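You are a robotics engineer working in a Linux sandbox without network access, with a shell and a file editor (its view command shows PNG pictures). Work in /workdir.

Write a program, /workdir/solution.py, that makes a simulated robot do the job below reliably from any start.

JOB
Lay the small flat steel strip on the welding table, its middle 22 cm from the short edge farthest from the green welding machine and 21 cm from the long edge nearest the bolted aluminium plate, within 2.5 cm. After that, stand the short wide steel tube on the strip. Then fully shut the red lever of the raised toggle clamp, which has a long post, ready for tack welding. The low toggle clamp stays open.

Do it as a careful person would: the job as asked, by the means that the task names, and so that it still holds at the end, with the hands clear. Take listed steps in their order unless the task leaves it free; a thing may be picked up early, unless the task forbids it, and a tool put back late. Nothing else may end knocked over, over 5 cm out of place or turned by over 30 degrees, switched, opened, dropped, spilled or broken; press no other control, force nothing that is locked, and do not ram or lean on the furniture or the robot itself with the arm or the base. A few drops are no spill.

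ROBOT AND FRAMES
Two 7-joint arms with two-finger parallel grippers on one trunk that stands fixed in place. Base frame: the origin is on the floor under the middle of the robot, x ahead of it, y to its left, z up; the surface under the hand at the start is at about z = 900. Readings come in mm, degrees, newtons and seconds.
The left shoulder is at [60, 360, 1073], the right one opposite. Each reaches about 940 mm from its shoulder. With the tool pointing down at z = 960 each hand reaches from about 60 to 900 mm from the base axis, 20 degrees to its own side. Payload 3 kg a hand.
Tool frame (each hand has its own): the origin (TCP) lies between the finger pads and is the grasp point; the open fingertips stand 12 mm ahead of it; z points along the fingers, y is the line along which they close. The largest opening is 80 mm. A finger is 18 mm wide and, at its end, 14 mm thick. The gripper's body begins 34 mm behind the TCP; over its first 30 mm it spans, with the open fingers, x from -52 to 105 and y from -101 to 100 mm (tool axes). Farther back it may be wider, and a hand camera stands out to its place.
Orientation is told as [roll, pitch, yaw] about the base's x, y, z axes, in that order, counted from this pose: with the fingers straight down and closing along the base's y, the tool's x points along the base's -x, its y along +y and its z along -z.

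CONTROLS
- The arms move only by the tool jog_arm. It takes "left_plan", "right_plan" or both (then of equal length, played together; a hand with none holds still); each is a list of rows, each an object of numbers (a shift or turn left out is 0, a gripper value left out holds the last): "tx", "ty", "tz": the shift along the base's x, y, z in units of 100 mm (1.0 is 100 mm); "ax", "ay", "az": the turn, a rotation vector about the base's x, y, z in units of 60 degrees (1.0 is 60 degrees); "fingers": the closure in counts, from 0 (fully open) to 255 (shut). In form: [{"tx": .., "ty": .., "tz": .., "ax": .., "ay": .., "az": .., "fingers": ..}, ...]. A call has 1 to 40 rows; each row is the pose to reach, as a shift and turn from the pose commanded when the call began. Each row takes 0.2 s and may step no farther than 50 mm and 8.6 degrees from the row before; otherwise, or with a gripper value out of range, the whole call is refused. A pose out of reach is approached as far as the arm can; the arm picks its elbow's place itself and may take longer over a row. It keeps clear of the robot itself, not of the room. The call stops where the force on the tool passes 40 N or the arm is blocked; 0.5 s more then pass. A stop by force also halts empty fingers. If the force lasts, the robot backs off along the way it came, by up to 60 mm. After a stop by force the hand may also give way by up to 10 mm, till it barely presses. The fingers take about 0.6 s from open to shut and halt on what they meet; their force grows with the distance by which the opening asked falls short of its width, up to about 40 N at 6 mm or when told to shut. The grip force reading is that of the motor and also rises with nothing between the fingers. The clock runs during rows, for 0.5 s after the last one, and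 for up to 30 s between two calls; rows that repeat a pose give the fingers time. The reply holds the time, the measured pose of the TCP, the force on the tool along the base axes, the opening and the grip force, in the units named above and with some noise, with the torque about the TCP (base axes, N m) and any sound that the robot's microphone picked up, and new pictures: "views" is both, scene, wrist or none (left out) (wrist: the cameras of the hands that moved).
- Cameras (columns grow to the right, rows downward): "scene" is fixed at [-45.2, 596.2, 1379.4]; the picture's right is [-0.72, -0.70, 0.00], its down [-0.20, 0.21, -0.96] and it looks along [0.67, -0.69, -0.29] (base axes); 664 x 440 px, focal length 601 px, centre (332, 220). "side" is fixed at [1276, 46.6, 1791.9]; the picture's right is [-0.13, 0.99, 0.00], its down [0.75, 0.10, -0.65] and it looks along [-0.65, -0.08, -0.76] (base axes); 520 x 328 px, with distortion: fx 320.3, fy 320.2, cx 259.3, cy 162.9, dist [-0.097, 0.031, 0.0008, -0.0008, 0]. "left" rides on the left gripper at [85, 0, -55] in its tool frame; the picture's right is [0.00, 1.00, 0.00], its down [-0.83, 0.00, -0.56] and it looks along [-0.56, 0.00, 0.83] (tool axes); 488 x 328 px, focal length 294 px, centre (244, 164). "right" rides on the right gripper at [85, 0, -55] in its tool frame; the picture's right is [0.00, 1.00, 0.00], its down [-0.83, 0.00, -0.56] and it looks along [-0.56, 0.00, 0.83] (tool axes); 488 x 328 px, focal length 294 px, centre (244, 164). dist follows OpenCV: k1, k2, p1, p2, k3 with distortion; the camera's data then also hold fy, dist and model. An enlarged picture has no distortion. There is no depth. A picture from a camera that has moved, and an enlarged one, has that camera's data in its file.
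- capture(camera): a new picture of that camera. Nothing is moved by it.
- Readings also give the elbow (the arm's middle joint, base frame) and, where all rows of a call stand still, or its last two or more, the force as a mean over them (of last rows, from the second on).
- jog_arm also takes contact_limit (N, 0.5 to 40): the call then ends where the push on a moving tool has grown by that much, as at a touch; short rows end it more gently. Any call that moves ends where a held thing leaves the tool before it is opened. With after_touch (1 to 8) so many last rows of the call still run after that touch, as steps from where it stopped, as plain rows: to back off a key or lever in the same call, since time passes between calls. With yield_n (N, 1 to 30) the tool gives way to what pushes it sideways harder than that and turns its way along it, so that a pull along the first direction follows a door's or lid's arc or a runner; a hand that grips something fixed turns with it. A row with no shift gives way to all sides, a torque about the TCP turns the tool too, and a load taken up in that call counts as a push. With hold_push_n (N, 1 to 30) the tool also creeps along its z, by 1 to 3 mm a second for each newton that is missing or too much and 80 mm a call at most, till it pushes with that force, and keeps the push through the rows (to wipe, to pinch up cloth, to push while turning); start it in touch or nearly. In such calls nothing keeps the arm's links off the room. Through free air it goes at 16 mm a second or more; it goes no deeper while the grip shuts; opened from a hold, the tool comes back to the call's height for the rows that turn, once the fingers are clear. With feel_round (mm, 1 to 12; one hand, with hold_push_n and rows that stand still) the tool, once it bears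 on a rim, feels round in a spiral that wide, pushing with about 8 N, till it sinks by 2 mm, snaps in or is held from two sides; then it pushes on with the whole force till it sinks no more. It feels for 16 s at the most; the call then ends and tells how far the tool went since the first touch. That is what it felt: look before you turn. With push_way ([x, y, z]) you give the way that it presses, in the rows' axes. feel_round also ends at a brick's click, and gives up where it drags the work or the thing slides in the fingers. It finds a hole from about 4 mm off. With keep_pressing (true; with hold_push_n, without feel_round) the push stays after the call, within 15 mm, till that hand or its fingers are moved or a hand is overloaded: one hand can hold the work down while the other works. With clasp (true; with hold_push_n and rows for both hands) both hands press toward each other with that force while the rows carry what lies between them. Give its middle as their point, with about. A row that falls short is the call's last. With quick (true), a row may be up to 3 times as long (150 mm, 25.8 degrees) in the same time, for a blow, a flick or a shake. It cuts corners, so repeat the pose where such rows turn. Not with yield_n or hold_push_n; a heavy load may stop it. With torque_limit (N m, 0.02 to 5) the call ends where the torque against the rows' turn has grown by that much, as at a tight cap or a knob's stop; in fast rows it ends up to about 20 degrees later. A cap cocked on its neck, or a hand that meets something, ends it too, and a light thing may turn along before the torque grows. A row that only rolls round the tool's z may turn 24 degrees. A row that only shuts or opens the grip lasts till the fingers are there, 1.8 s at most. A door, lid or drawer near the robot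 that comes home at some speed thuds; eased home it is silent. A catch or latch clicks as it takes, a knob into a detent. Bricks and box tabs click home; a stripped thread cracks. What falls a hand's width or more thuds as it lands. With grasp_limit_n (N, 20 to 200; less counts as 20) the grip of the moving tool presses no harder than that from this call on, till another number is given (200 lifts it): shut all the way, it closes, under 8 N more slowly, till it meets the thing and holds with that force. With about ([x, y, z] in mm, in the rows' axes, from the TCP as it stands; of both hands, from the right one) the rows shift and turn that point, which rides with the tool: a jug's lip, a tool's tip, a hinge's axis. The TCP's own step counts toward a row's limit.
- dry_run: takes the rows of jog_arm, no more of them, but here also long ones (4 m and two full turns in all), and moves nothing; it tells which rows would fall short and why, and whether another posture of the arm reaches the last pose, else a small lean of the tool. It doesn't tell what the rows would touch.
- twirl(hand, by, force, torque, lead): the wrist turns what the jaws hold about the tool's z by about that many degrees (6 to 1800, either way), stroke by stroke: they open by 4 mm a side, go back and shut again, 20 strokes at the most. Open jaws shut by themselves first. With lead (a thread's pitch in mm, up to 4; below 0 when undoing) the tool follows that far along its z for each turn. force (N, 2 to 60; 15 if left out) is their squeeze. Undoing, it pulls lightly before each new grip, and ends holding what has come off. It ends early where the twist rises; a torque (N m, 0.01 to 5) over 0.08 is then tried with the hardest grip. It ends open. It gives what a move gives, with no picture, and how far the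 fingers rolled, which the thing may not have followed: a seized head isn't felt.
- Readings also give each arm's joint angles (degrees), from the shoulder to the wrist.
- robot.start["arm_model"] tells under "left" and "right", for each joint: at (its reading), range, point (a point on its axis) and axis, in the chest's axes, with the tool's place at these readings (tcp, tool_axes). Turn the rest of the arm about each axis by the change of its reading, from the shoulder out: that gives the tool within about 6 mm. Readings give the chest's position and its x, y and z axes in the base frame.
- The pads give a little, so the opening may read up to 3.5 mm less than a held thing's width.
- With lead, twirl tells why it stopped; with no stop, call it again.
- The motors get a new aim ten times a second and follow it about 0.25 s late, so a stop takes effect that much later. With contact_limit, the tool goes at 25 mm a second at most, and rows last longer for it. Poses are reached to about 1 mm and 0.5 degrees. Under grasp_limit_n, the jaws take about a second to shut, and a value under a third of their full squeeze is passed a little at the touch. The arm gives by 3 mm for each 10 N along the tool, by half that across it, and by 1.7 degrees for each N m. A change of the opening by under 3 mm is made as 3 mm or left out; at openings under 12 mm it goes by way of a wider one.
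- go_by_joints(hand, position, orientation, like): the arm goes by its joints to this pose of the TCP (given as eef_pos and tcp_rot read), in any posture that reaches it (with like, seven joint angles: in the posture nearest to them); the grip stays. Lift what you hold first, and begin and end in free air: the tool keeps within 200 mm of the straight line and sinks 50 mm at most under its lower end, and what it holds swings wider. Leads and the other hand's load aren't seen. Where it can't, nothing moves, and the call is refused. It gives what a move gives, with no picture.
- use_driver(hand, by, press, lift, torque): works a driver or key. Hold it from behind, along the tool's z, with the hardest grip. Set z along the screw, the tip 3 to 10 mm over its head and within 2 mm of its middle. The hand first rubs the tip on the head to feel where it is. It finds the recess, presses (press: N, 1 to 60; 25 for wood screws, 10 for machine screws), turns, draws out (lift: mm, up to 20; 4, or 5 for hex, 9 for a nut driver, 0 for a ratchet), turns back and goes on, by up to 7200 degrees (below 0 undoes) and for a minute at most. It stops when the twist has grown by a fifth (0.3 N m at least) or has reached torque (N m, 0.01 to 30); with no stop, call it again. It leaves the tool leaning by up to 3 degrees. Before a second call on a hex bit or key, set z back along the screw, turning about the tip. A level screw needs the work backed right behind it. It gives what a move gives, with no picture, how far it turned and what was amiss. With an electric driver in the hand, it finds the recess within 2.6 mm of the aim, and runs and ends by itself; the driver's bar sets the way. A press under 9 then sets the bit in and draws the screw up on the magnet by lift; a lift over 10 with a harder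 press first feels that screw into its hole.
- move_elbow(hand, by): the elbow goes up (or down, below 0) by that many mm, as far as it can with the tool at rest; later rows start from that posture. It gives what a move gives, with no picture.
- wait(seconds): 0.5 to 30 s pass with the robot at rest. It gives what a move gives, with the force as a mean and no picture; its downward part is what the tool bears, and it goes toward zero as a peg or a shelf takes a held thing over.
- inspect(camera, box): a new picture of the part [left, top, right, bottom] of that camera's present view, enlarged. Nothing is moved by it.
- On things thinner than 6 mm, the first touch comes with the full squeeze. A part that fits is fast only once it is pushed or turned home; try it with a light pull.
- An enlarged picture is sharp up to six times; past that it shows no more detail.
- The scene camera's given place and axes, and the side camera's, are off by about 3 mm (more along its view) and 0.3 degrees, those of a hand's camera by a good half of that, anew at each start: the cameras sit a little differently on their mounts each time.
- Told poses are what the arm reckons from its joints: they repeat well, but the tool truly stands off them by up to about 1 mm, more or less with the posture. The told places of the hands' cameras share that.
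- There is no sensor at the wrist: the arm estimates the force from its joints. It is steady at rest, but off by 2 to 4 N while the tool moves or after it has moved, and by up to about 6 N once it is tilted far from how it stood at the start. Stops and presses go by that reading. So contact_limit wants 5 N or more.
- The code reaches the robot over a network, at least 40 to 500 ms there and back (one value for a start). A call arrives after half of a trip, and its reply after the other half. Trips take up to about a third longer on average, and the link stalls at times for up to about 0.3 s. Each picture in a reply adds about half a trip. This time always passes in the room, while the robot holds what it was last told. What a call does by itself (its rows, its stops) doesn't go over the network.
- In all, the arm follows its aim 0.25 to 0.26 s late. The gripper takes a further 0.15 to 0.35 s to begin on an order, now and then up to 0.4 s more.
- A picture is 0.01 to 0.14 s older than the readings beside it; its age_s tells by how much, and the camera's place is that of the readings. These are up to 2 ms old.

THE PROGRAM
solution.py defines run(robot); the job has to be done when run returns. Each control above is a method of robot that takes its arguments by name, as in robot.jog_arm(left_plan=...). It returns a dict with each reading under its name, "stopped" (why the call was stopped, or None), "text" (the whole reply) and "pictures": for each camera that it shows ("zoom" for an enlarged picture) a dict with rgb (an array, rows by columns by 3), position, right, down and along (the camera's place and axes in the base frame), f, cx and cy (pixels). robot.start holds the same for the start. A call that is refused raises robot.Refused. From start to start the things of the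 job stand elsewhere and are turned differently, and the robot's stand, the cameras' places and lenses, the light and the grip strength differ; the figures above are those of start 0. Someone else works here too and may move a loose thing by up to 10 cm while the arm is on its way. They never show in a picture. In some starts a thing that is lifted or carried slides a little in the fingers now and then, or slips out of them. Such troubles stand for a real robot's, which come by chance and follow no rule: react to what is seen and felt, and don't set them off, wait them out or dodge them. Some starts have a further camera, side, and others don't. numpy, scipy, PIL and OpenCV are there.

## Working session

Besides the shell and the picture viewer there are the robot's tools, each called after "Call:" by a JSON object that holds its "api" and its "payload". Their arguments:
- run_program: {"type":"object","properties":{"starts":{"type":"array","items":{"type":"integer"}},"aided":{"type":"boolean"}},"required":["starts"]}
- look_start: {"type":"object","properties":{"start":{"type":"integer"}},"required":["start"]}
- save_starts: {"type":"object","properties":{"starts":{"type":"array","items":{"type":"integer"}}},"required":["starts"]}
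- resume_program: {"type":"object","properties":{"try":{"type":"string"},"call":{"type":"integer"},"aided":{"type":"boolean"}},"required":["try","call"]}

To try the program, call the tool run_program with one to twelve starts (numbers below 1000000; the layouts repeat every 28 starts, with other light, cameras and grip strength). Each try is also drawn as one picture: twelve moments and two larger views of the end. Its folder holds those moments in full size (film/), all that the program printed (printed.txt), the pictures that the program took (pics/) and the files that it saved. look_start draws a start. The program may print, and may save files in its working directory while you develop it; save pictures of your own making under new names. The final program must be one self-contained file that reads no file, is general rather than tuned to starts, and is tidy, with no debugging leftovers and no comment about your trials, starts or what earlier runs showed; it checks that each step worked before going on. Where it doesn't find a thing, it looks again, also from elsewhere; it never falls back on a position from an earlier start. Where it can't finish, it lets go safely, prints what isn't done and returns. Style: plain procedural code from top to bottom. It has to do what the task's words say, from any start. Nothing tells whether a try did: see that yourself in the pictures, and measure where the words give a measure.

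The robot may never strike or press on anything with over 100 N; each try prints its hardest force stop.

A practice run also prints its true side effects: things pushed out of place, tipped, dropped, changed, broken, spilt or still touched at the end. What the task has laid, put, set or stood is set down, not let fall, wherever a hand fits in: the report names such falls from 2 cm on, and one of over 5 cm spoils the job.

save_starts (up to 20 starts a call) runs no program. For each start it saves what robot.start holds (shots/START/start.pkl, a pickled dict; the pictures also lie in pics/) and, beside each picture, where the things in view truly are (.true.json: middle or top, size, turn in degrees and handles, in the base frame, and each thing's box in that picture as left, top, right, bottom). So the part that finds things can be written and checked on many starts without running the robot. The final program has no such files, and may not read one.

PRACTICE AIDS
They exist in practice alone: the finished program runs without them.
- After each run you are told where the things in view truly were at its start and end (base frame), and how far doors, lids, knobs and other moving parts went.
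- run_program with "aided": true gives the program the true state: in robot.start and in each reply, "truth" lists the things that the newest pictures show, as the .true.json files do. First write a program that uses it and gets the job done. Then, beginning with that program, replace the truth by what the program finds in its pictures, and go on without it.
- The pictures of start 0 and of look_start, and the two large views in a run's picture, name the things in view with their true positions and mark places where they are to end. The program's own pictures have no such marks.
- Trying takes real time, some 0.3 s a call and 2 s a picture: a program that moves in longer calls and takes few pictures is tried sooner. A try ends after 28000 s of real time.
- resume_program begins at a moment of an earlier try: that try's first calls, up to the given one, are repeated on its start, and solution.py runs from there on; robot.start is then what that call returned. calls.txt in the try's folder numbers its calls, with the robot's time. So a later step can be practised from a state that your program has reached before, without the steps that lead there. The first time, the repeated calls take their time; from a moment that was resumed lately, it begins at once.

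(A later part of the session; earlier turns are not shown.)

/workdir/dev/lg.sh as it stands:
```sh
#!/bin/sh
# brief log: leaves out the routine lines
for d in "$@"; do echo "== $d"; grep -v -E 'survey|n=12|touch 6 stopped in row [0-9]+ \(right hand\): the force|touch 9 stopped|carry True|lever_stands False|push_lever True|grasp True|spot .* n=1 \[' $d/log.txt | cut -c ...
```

Call:
{"api": "run_program", "payload": {"starts": [7,20,22,23,25,26,27]}}

```text
start 7: the program ran to its end; ended at 323 s after 117 calls; force stops 0; side effects: none; picture: runs/016_start7/film.png
truly, at the start (base frame, mm): steel coupon middle [587.0, -90.0, 903.0], turned -180.0 degrees; welding table rear corner top [650.0, -110.0, 900.0], turned 90.0 degrees; tube offcut middle [907.0, 13.0, 915.0], turned 61.0 degrees; raised bench clamp lever middle [556.0, 106.0, 1080.0], turned to 0.7 degrees (shut 118.0, open 0.0); raised bench clamp pad middle [628.0, -34.0, 1074.0], turned to -0.0 degrees (shut -25.0, open 35.0); raised bench clamp arm middle [588.0, 44.0, 1049.0], turned to 0.5 degrees (shut 0.0, open 43.0); low bench clamp lever middle [661.0, 100.0, 1033.0], turned to 0.3 degrees (shut 104.0, open 0.0); black pointer cone middle [497.0, -214.0, 928.0], turned 90.0 degrees; low bench clamp arm middle [698.0, 30.0, 986.0], turned to 0.1 degrees (shut 0.0, open 28.0); raised bench clamp middle [538.0, 141.0, 935.0], turned 117.0 degrees; low bench clamp pad middle [741.0, -51.0, 988.0], turned to -0.0 degrees (shut -25.0, open 35.0)
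truly, at the end (base frame, mm): steel coupon middle [646.0, -49.0, 903.0], turned 172.0 degrees; welding table rear corner top [650.0, -110.0, 900.0], turned 90.0 degrees; tube offcut middle [647.0, -48.0, 921.0], turned 141.0 degrees; raised bench clamp lever middle [536.0, 144.0, 1012.0], turned to 118.2 degrees (shut 118.0, open 0.0)
truly, parts that move: raised bench clamp lever turns from 118 (shut) to 0 (open) degrees: 0.7 at the start, 0.7 to 118.2 on the way, 118.2 at the end; raised bench clamp pad turns from -25 (shut) to 35 (open) degrees: -0 at the start, -0 to -0 on the way, 0 at the end; raised bench clamp arm turns from 0 (shut) to 43 (open) degrees: 0.5 at the start, 0.5 to 42.4 on the way, 42.3 at the end; low bench clamp lever turns from 104 (shut) to 0 (open) degrees: 0.3 at the start, 0.3 to 0.3 on the way, 0.3 at the end; low bench clamp arm turns from 0 (shut) to 28 (open) degrees: 0.1 at the start, 0.1 to 0.1 on the way, 0.1 at the end; low bench clamp pad turns from -25 (shut) to 35 (open) degrees: -0 at the start, -0 to -0 on the way, -0 at the end; emergency stop button slides from 0 (shut) to 5 (open) mm: 0 at the start, 0 to 0 on the way, 0 at the end; torch trigger turns from 0 (shut) to 9 (open) degrees: -0 at the start, -0 to -0 on the way, -0 at the end
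cpu 195 [323]

start 20: the program ran to its end; ended at 172 s after 79 calls; force stops 0; side effects: none; picture: runs/016_start20/film.png
truly, at the start (base frame, mm): steel coupon middle [525.0, -72.0, 903.0], turned -180.0 degrees; welding table rear corner top [650.0, -110.0, 900.0], turned 90.0 degrees; tube offcut middle [945.0, -283.0, 915.0], turned -99.0 degrees; raised bench clamp lever middle [556.0, 107.0, 1080.0], turned to 0.7 degrees (shut 118.0, open 0.0); raised bench clamp arm middle [588.0, 44.0, 1049.0], turned to 0.5 degrees (shut 0.0, open 43.0); low bench clamp lever middle [661.0, 100.0, 1033.0], turned to 0.3 degrees (shut 104.0, open 0.0); raised bench clamp middle [538.0, 141.0, 935.0], turned 117.0 degrees; raised bench clamp pad middle [628.0, -34.0, 1074.0], turned to -0.0 degrees (shut -25.0, open 35.0); low bench clamp middle [639.0, 140.0, 911.0], turned 118.0 degrees; low bench clamp arm middle [698.0, 30.0, 986.0], turned to 0.1 degrees (shut 0.0, open 28.0); black pointer cone middle [497.0, -214.0, 928.0], turned 90.0 degrees; long stop pin middle [613.0, 189.0, 873.0], turned -90.0 degrees; low bench clamp pad middle [741.0, -51.0, 988.0], turned to -0.0 degrees (shut -25.0, open 35.0); long stop pin middle [715.0, 189.0, 873.0], turned -90.0 degrees
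truly, at the end (base frame, mm): steel coupon middle [646.0, -51.0, 903.0], turned 177.0 degrees; welding table rear corner top [650.0, -110.0, 900.0], turned 90.0 degrees; tube offcut middle [647.0, -52.0, 921.0], turned -49.0 degrees; raised bench clamp lever middle [536.0, 144.0, 1012.0], turned to 118.2 degrees (shut 118.0, open 0.0)
truly, parts that move: raised bench clamp lever turns from 118 (shut) to 0 (open) degrees: 0.7 at the start, 0.7 to 118.2 on the way, 118.2 at the end; raised bench clamp arm turns from 0 (shut) to 43 (open) degrees: 0.5 at the start, 0.5 to 42.4 on the way, 42.3 at the end; low bench clamp lever turns from 104 (shut) to 0 (open) degrees: 0.3 at the start, 0.3 to 0.3 on the way, 0.3 at the end; raised bench clamp pad turns from -25 (shut) to 35 (open) degrees: -0 at the start, -0 to -0 on the way, 0 at the end; low bench clamp arm turns from 0 (shut) to 28 (open) degrees: 0.1 at the start, 0.1 to 0.1 on the way, 0.1 at the end; low bench clamp pad turns from -25 (shut) to 35 (open) degrees: -0 at the start, -0 to -0 on the way, -0 at the end; emergency stop button slides from 0 (shut) to 5 (open) mm: 0 at the start, 0 to 0 on the way, 0 at the end; torch trigger turns from 0 (shut) to 9 (open) degrees: -0 at the start, -0 to -0 on the way, -0 at the end
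cpu 34 [172]

start 22: the program ran to its end; ended at 192 s after 75 calls; force stops 0; side effects: none; picture: runs/016_start22/film.png
truly, at the start (base frame, mm): steel coupon middle [777.0, -98.0, 903.0], turned -180.0 degrees; welding table rear corner top [650.0, -110.0, 900.0], turned 90.0 degrees; tube offcut middle [956.0, -258.0, 915.0], turned 177.0 degrees; raised bench clamp lever middle [556.0, 107.0, 1080.0], turned to 0.7 degrees (shut 118.0, open 0.0); raised bench clamp pad middle [628.0, -34.0, 1074.0], turned to -0.0 degrees (shut -25.0, open 35.0); raised bench clamp arm middle [588.0, 44.0, 1049.0], turned to 0.5 degrees (shut 0.0, open 43.0); low bench clamp lever middle [661.0, 100.0, 1033.0], turned to 0.3 degrees (shut 104.0, open 0.0); raised bench clamp middle [538.0, 141.0, 935.0], turned 117.0 degrees; black pointer cone middle [474.0, -327.0, 928.0], turned 90.0 degrees
truly, at the end (base frame, mm): steel coupon middle [647.0, -50.0, 903.0], turned 172.0 degrees; welding table rear corner top [650.0, -110.0, 900.0], turned 90.0 degrees; tube offcut middle [648.0, -49.0, 921.0], turned -131.0 degrees; raised bench clamp lever middle [536.0, 144.0, 1012.0], turned to 118.2 degrees (shut 118.0, open 0.0); black pointer cone middle [474.0, -327.0, 928.0], turned 90.0 degrees
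truly, parts that move: raised bench clamp lever turns from 118 (shut) to 0 (open) degrees: 0.7 at the start, 0.7 to 118.2 on the way, 118.2 at the end; raised bench clamp pad turns from -25 (shut) to 35 (open) degrees: -0 at the start, -0 to -0 on the way, 0 at the end; raised bench clamp arm turns from 0 (shut) to 43 (open) degrees: 0.5 at the start, 0.5 to 42.4 on the way, 42.3 at the end; low bench clamp lever turns from 104 (shut) to 0 (open) degrees: 0.3 at the start, 0.3 to 0.3 on the way, 0.3 at the end; low bench clamp arm turns from 0 (shut) to 28 (open) degrees: 0.1 at the start, 0.1 to 0.1 on the way, 0.1 at the end; low bench clamp pad turns from -25 (shut) to 35 (open) degrees: -0 at the start, -0 to -0 on the way, -0 at the end; emergency stop button slides from 0 (shut) to 5 (open) mm: 0 at the start, 0 to 0 on the way, 0 at the end; torch trigger turns from 0 (shut) to 9 (open) degrees: -0 at the start, -0 to -0 on the way, -0 at the end
cpu 38 [192]

start 23: the program ran to its end; ended at 171 s after 73 calls; force stops 0; side effects: none; picture: runs/016_start23/film.png
truly, at the start (base frame, mm): steel coupon middle [717.0, -171.0, 903.0], turned 180.0 degrees; welding table rear corner top [650.0, -110.0, 900.0], turned 90.0 degrees; tube offcut middle [828.0, -201.0, 915.0], turned -6.0 degrees; raised bench clamp lever middle [556.0, 106.0, 1080.0], turned to 0.7 degrees (shut 118.0, open 0.0); raised bench clamp arm middle [588.0, 44.0, 1049.0], turned to 0.5 degrees (shut 0.0, open 43.0); low bench clamp lever middle [661.0, 100.0, 1033.0], turned to 0.3 degrees (shut 104.0, open 0.0); raised bench clamp pad middle [628.0, -34.0, 1074.0], turned to -0.0 degrees (shut -25.0, open 35.0); raised bench clamp middle [538.0, 141.0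, 935.0], turned 117.0 degrees; low bench clamp arm middle [698.0, 30.0, 986.0], turned to 0.1 degrees (shut 0.0, open 28.0); low bench clamp middle [639.0, 140.0, 911.0], turned 118.0 degrees
truly, at the end (base frame, mm): steel coupon middle [646.0, -50.0, 903.0], turned 175.0 degrees; welding table rear corner top [650.0, -110.0, 900.0], turned 90.0 degrees; tube offcut middle [647.0, -49.0, 921.0], turned 47.0 degrees; raised bench clamp lever middle [536.0, 144.0, 1012.0], turned to 118.2 degrees (shut 118.0, open 0.0); black pointer cone middle [470.0, -327.0, 928.0], turned 90.0 degrees
truly, parts that move: raised bench clamp lever turns from 118 (shut) to 0 (open) degrees: 0.7 at the start, 0.7 to 118.2 on the way, 118.2 at the end; raised bench clamp arm turns from 0 (shut) to 43 (open) degrees: 0.5 at the start, 0.5 to 42.4 on the way, 42.3 at the end; low bench clamp lever turns from 104 (shut) to 0 (open) degrees: 0.3 at the start, 0.3 to 0.3 on the way, 0.3 at the end; raised bench clamp pad turns from -25 (shut) to 35 (open) degrees: -0 at the start, -0 to -0 on the way, 0 at the end; low bench clamp arm turns from 0 (shut) to 28 (open) degrees: 0.1 at the start, 0.1 to 0.1 on the way, 0.1 at the end; low bench clamp pad turns from -25 (shut) to 35 (open) degrees: -0 at the start, -0 to -0 on the way, -0 at the end; emergency stop button slides from 0 (shut) to 5 (open) mm: 0 at the start, 0 to 0 on the way, 0 at the end; torch trigger turns from 0 (shut) to 9 (open) degrees: -0 at the start, -0 to -0 on the way, -0 at the end
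cpu 37 [171]

start 25: the program ran to its end; ended at 176 s after 77 calls; force stops 0; side effects: none; picture: runs/016_start25/film.png
truly, at the start (base frame, mm): steel coupon middle [699.0, 16.0, 903.0], turned 180.0 degrees; welding table rear corner top [650.0, -60.0, 900.0], turned 90.0 degrees; tube offcut middle [913.0, -177.0, 915.0], turned -1.0 degrees; raised bench clamp lever middle [556.0, 156.0, 1080.0], turned to 0.7 degrees (shut 118.0, open 0.0); low bench clamp lever middle [661.0, 150.0, 1033.0], turned to 0.3 degrees (shut 104.0, open 0.0); raised bench clamp arm middle [588.0, 94.0, 1049.0], turned to 0.5 degrees (shut 0.0, open 43.0); raised bench clamp pad middle [628.0, 16.0, 1074.0], turned to -0.0 degrees (shut -25.0, open 35.0); raised bench clamp middle [538.0, 191.0, 935.0], turned 117.0 degrees; low bench clamp arm middle [698.0, 80.0, 986.0], turned to 0.1 degrees (shut 0.0, open 28.0); low bench clamp middle [639.0, 190.0, 911.0], turned 118.0 degrees; black pointer cone middle [497.0, -162.0, 928.0], turned 90.0 degrees; long stop pin middle [613.0, 239.0, 873.0], turned -90.0 degrees; low bench clamp pad middle [741.0, -1.0, 988.0], turned to -0.0 degrees (shut -25.0, open 35.0); long stop pin middle [715.0, 239.0, 873.0], turned -90.0 degrees
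truly, at the end (base frame, mm): steel coupon middle [646.0, -3.0, 903.0], turned 157.0 degrees; welding table rear corner top [650.0, -60.0, 900.0], turned 90.0 degrees; tube offcut middle [646.0, -5.0, 921.0], turned 21.0 degrees; raised bench clamp lever middle [536.0, 194.0, 1012.0], turned to 118.2 degrees (shut 118.0, open 0.0)
truly, parts that move: raised bench clamp lever turns from 118 (shut) to 0 (open) degrees: 0.7 at the start, 0.7 to 118.2 on the way, 118.2 at the end; low bench clamp lever turns from 104 (shut) to 0 (open) degrees: 0.3 at the start, 0.3 to 0.3 on the way, 0.3 at the end; raised bench clamp arm turns from 0 (shut) to 43 (open) degrees: 0.5 at the start, 0.5 to 42.4 on the way, 42.3 at the end; raised bench clamp pad turns from -25 (shut) to 35 (open) degrees: -0 at the start, -0 to -0 on the way, 0 at the end; low bench clamp arm turns from 0 (shut) to 28 (open) degrees: 0.1 at the start, 0.1 to 0.1 on the way, 0.1 at the end; low bench clamp pad turns from -25 (shut) to 35 (open) degrees: -0 at the start, -0 to -0 on the way, -0 at the end; emergency stop button slides from 0 (shut) to 5 (open) mm: 0 at the start, 0 to 0 on the way, 0 at the end; torch trigger turns from 0 (shut) to 9 (open) degrees: -0 at the start, -0 to -0 on the way, -0 at the end
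cpu 38 [176]

start 26: the program ran to its end; ended at 164 s after 77 calls; force stops 0; side effects: none; picture: runs/016_start26/film.png
truly, at the start (base frame, mm): steel coupon middle [788.0, -98.0, 903.0], turned -180.0 degrees; welding table rear corner top [650.0, -110.0, 900.0], turned 90.0 degrees; tube offcut middle [860.0, -278.0, 915.0], turned 170.0 degrees; raised bench clamp lever middle [556.0, 107.0, 1080.0], turned to 0.7 degrees (shut 118.0, open 0.0); raised bench clamp pad middle [628.0, -34.0, 1074.0], turned to -0.0 degrees (shut -25.0, open 35.0); raised bench clamp arm middle [588.0, 44.0, 1049.0], turned to 0.5 degrees (shut 0.0, open 43.0); black pointer cone middle [471.0, -322.0, 928.0], turned 90.0 degrees; low bench clamp lever middle [661.0, 100.0, 1033.0], turned to 0.3 degrees (shut 104.0, open 0.0); low bench clamp pad middle [741.0, -51.0, 988.0], turned to -0.0 degrees (shut -25.0, open 35.0); raised bench clamp middle [538.0, 141.0, 935.0], turned 117.0 degrees; low bench clamp arm middle [698.0, 30.0, 986.0], turned to 0.1 degrees (shut 0.0, open 28.0); low bench clamp middle [639.0, 140.0, 911.0], turned 118.0 degrees
truly, at the end (base frame, mm): steel coupon middle [647.0, -51.0, 903.0], turned 172.0 degrees; welding table rear corner top [650.0, -110.0, 900.0], turned 90.0 degrees; tube offcut middle [646.0, -53.0, 921.0], turned 163.0 degrees; raised bench clamp lever middle [536.0, 144.0, 1012.0], turned to 118.2 degrees (shut 118.0, open 0.0); black pointer cone middle [471.0, -322.0, 928.0], turned 90.0 degrees
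truly, parts that move: raised bench clamp lever turns from 118 (shut) to 0 (open) degrees: 0.7 at the start, 0.7 to 118.2 on the way, 118.2 at the end; raised bench clamp pad turns from -25 (shut) to 35 (open) degrees: -0 at the start, -0 to -0 on the way, 0 at the end; raised bench clamp arm turns from 0 (shut) to 43 (open) degrees: 0.5 at the start, 0.5 to 42.4 on the way, 42.3 at the end; low bench clamp lever turns from 104 (shut) to 0 (open) degrees: 0.3 at the start, 0.3 to 0.3 on the way, 0.3 at the end; low bench clamp pad turns from -25 (shut) to 35 (open) degrees: -0 at the start, -0 to -0 on the way, -0 at the end; low bench clamp arm turns from 0 (shut) to 28 (open) degrees: 0.1 at the start, 0.1 to 0.1 on the way, 0.1 at the end; emergency stop button slides from 0 (shut) to 5 (open) mm: 0 at the start, 0 to 0 on the way, 0 at the end; torch trigger turns from 0 (shut) to 9 (open) degrees: -0 at the start, -0 to -0 on the way, -0 at the end
cpu 37 [164]

start 27: the program ran to its end; ended at 181 s after 75 calls; force stops 0; side effects: none; picture: runs/016_start27/film.png
truly, at the start (base frame, mm): steel coupon middle [629.0, -183.0, 903.0], turned -180.0 degrees; welding table rear corner top [600.0, -110.0, 900.0], turned 90.0 degrees; tube offcut middle [868.0, -299.0, 915.0], turned -7.0 degrees; raised bench clamp lever middle [506.0, 107.0, 1080.0], turned to 0.7 degrees (shut 118.0, open 0.0); low bench clamp lever middle [611.0, 100.0, 1033.0], turned to 0.3 degrees (shut 104.0, open 0.0); raised bench clamp arm middle [538.0, 44.0, 1049.0], turned to 0.5 degrees (shut 0.0, open 43.0); raised bench clamp pad middle [578.0, -34.0, 1074.0], turned to -0.0 degrees (shut -25.0, open 35.0); raised bench clamp middle [488.0,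 141.0, 935.0], turned 117.0 degrees; black pointer cone middle [447.0, -214.0, 928.0], turned 90.0 degrees; low bench clamp arm middle [648.0, 30.0, 986.0], turned to 0.1 degrees (shut 0.0, open 28.0); low bench clamp middle [589.0, 140.0, 911.0], turned 118.0 degrees; low bench clamp pad middle [691.0, -51.0, 988.0], turned to -0.0 degrees (shut -25.0, open 35.0); long stop pin middle [563.0, 189.0, 873.0], turned -90.0 degrees; long stop pin middle [665.0, 189.0, 873.0], turned -90.0 degrees
truly, at the end (base frame, mm): steel coupon middle [596.0, -51.0, 903.0], turned 176.0 degrees; welding table rear corner top [600.0, -110.0, 900.0], turned 90.0 degrees; tube offcut middle [597.0, -50.0, 921.0], turned 17.0 degrees; raised bench clamp lever middle [486.0, 144.0, 1012.0], turned to 118.2 degrees (shut 118.0, open 0.0)
truly, parts that move: raised bench clamp lever turns from 118 (shut) to 0 (open) degrees: 0.7 at the start, 0.7 to 118.2 on the way, 118.2 at the end; low bench clamp lever turns from 104 (shut) to 0 (open) degrees: 0.3 at the start, 0.3 to 0.3 on the way, 0.3 at the end; raised bench clamp arm turns from 0 (shut) to 43 (open) degrees: 0.5 at the start, 0.5 to 42.4 on the way, 42.3 at the end; raised bench clamp pad turns from -25 (shut) to 35 (open) degrees: -0 at the start, -0 to -0 on the way, 0 at the end; low bench clamp arm turns from 0 (shut) to 28 (open) degrees: 0.1 at the start, 0.1 to 0.1 on the way, 0.1 at the end; low bench clamp pad turns from -25 (shut) to 35 (open) degrees: -0 at the start, -0 to -0 on the way, -0 at the end; emergency stop button slides from 0 (shut) to 5 (open) mm: 0 at the start, 0 to 0 on the way, 0 at the end; torch trigger turns from 0 (shut) to 9 (open) degrees: -0 at the start, -0 to -0 on the way, -0 at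 the end
cpu 37 [181]
```

```bash
cd /workdir/runs; sed -i "s/|touch 9 stopped|/|touch 6 stopped in row [0-9]+ \\\\(left hand\\\\): the force on the tool ch|touch 9 stopped|/; s/(right hand\\\\): the force|/(right hand\\\\): the force on the tool ch|/" ../dev/lg.sh; cat ../dev/lg.sh | tail -1; ../dev/lg.sh 016_*
```

```text
for d in "$@"; do echo "== $d"; grep -v -E 'survey|n=12|touch 6 stopped in row [0-9]+ \(right hand\): the force on the tool ch|touch 6 stopped in row [0-9]+ \(left hand\): the force on the tool ch|touch 9 stopped|carry True|lever_stands False|push_lever True|grasp True|spot .* n=1 \[' $d/log.txt | cut -c1-210; done
== 016_start20
[42] spot strip n=13 [525.2 -70.7 899.5] yaw 91.2 score 0.86
[42] spot tube n=13 [ 944.8 -282.   899.5] yaw 0.0 score 0.87
[42] choose_transfer right goal=5,0 cost 24 clr [13. 19. 34. 51. 23. 24. 31.] short 0.0 [91.  9. 45.  0. 72. 54. 50. 29. -4.  0. -0.]
[90] choose_transfer right goal=5,0 cost 13 clr [22. 30. 34. 36. 22. 26. 29.] short 0.0 [22. 31.  1. 24. 61. 68. 40. 17. 50. -0. -1.]
[168] spot strip n=2 [645.1 -51.3 899.5] yaw 88.5 score 0.48
[168] spot tube n=2 [648.5 -52.3 905.5] yaw 0.0 score 0.51
== 016_start22
[46] choose_transfer right goal=5,0 cost 13 clr [37. 35. 36. 42. 30. 32. 37.] short 0.0 [91. 16. 37.  0. 72. 61. 52. 10. -9. -0.  0.]
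[98] choose_transfer right goal=5,0 cost 13 clr [23. 28. 33. 34. 22. 26. 29.] short 0.3 [15. 31.  2. 25. 63. 55. 40. 10. 54.  0. -1.]
[188] spot strip n=2 [644.9 -48.8 901.2] yaw 82.3 score 0.53
[188] spot tube n=2 [647.6 -48.1 907.2] yaw 0.0 score 0.52
== 016_start23
[41] choose_transfer right goal=5,0 cost 17 clr [19. 28. 36. 54. 29. 30. 36.] short 0.0 [91. 12. 45.  0. 72. 60. 52. 20. -7.  0. -0.]
[90] choose_transfer right goal=5,0 cost 12 clr [22. 27. 32. 34. 22. 25. 31.] short 0.0 [18. 31.  2. 24. 61. 66. 37. 10. 53. -0. -1.]
[167] spot strip n=2 [645.6 -49.4 899.9] yaw 85.3 score 0.57
[167] spot tube n=2 [649.1 -48.6 905.9] yaw 0.0 score 0.59
== 016_start25
[41] choose_transfer right goal=5,0 cost 31 clr [15.  9. 23. 36. 35. 31. 42.] short 0.0 [ 91.  22.  45.   0.  72.  59.  57.  10. -14.   0.  -0.]
[93] choose_transfer right goal=5,0 cost 12 clr [24. 30. 27. 36. 23. 27. 31.] short 0.0 [51. 30.  1. 24. 63. 67. 39. 12. 20. -0. -2.]
[173] spot strip n=2 [644.5  -3.5 899. ] yaw 68.0 score 0.57
[173] spot tube n=2 [647.3  -6.  905. ] yaw 0.0 score 0.48
== 016_start26
[36] choose_transfer right goal=5,0 cost 13 clr [40. 33. 36. 40. 26. 30. 34.] short 0.0 [ 91.  17.  35.   0.  72.  60.  53.  10. -10.   0.  -0.]
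[82] choose_transfer right goal=5,0 cost 16 clr [22. 27. 35. 31. 20. 24. 29.] short 0.0 [79. 30.  2. 23. 65. 58. 36. 23. -8. -1. -3.]
[160] spot strip n=2 [646.8 -51.3 898.7] yaw 82.7 score 0.56
[160] spot tube n=2 [648.2 -54.6 904.7] yaw 0.0 score 0.46
== 016_start27
[42] choose_transfer right goal=5,0 cost 16 clr [23. 29. 35. 46. 24. 25. 32.] short 0.0 [91.  9. 45.  0. 72. 59. 50. 13. -5.  0. -0.]
[94] choose_transfer right goal=5,0 cost 13 clr [22. 27. 32. 32. 21. 25. 31.] short 0.0 [47. 31.  2. 24. 62. 67. 36. 10. 24. -0. -0.]
[177] spot strip n=2 [596.7 -49.9 899.8] yaw 87.2 score 0.40
[177] spot tube n=2 [599.2 -50.3 905.8] yaw 0.0 score 0.58
== 016_start7
[46] spot strip n=13 [586.4 -90.3 901.7] yaw 91.0 score 0.81
[46] spot tube n=13 [906.5  12.  901.7] yaw 0.0 score 0.77
[46] choose_transfer right goal=5,0 cost 11 clr [40. 45. 50. 50. 26. 29. 34.] short 0.0 [91. 17. 32.  0. 72. 62. 49. 10. -9. -0.  0.]
[92] choose_transfer left goal=80,0 cost 124 clr [10. 19. 34. 30. 20. 10. 22.] short 0.0 [116. -64.   5.  31.  62.  64.  67.  27.  -8.  27.  80.]
[160] choose_transfer left goal=150,150 cost 87 clr [15. 26. 37. 48. 25. 23. 20.] short 0.0 [-72.  33.   1.  28.  58.  84.  55.  37.  37. -60. -35.]
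[229] choose_transfer right goal=5,0 cost 11 clr [22. 27. 33. 34. 22. 26. 31.] short 0.0 [16. 31.  2. 23. 61. 64. 36. 11. 56.  0. -1.]
[319] spot strip n=2 [643.4 -49.4 901.7] yaw 82.7 score 0.51
[319] spot tube n=2 [648.6 -48.3 907.7] yaw 0.0 score 0.55
```

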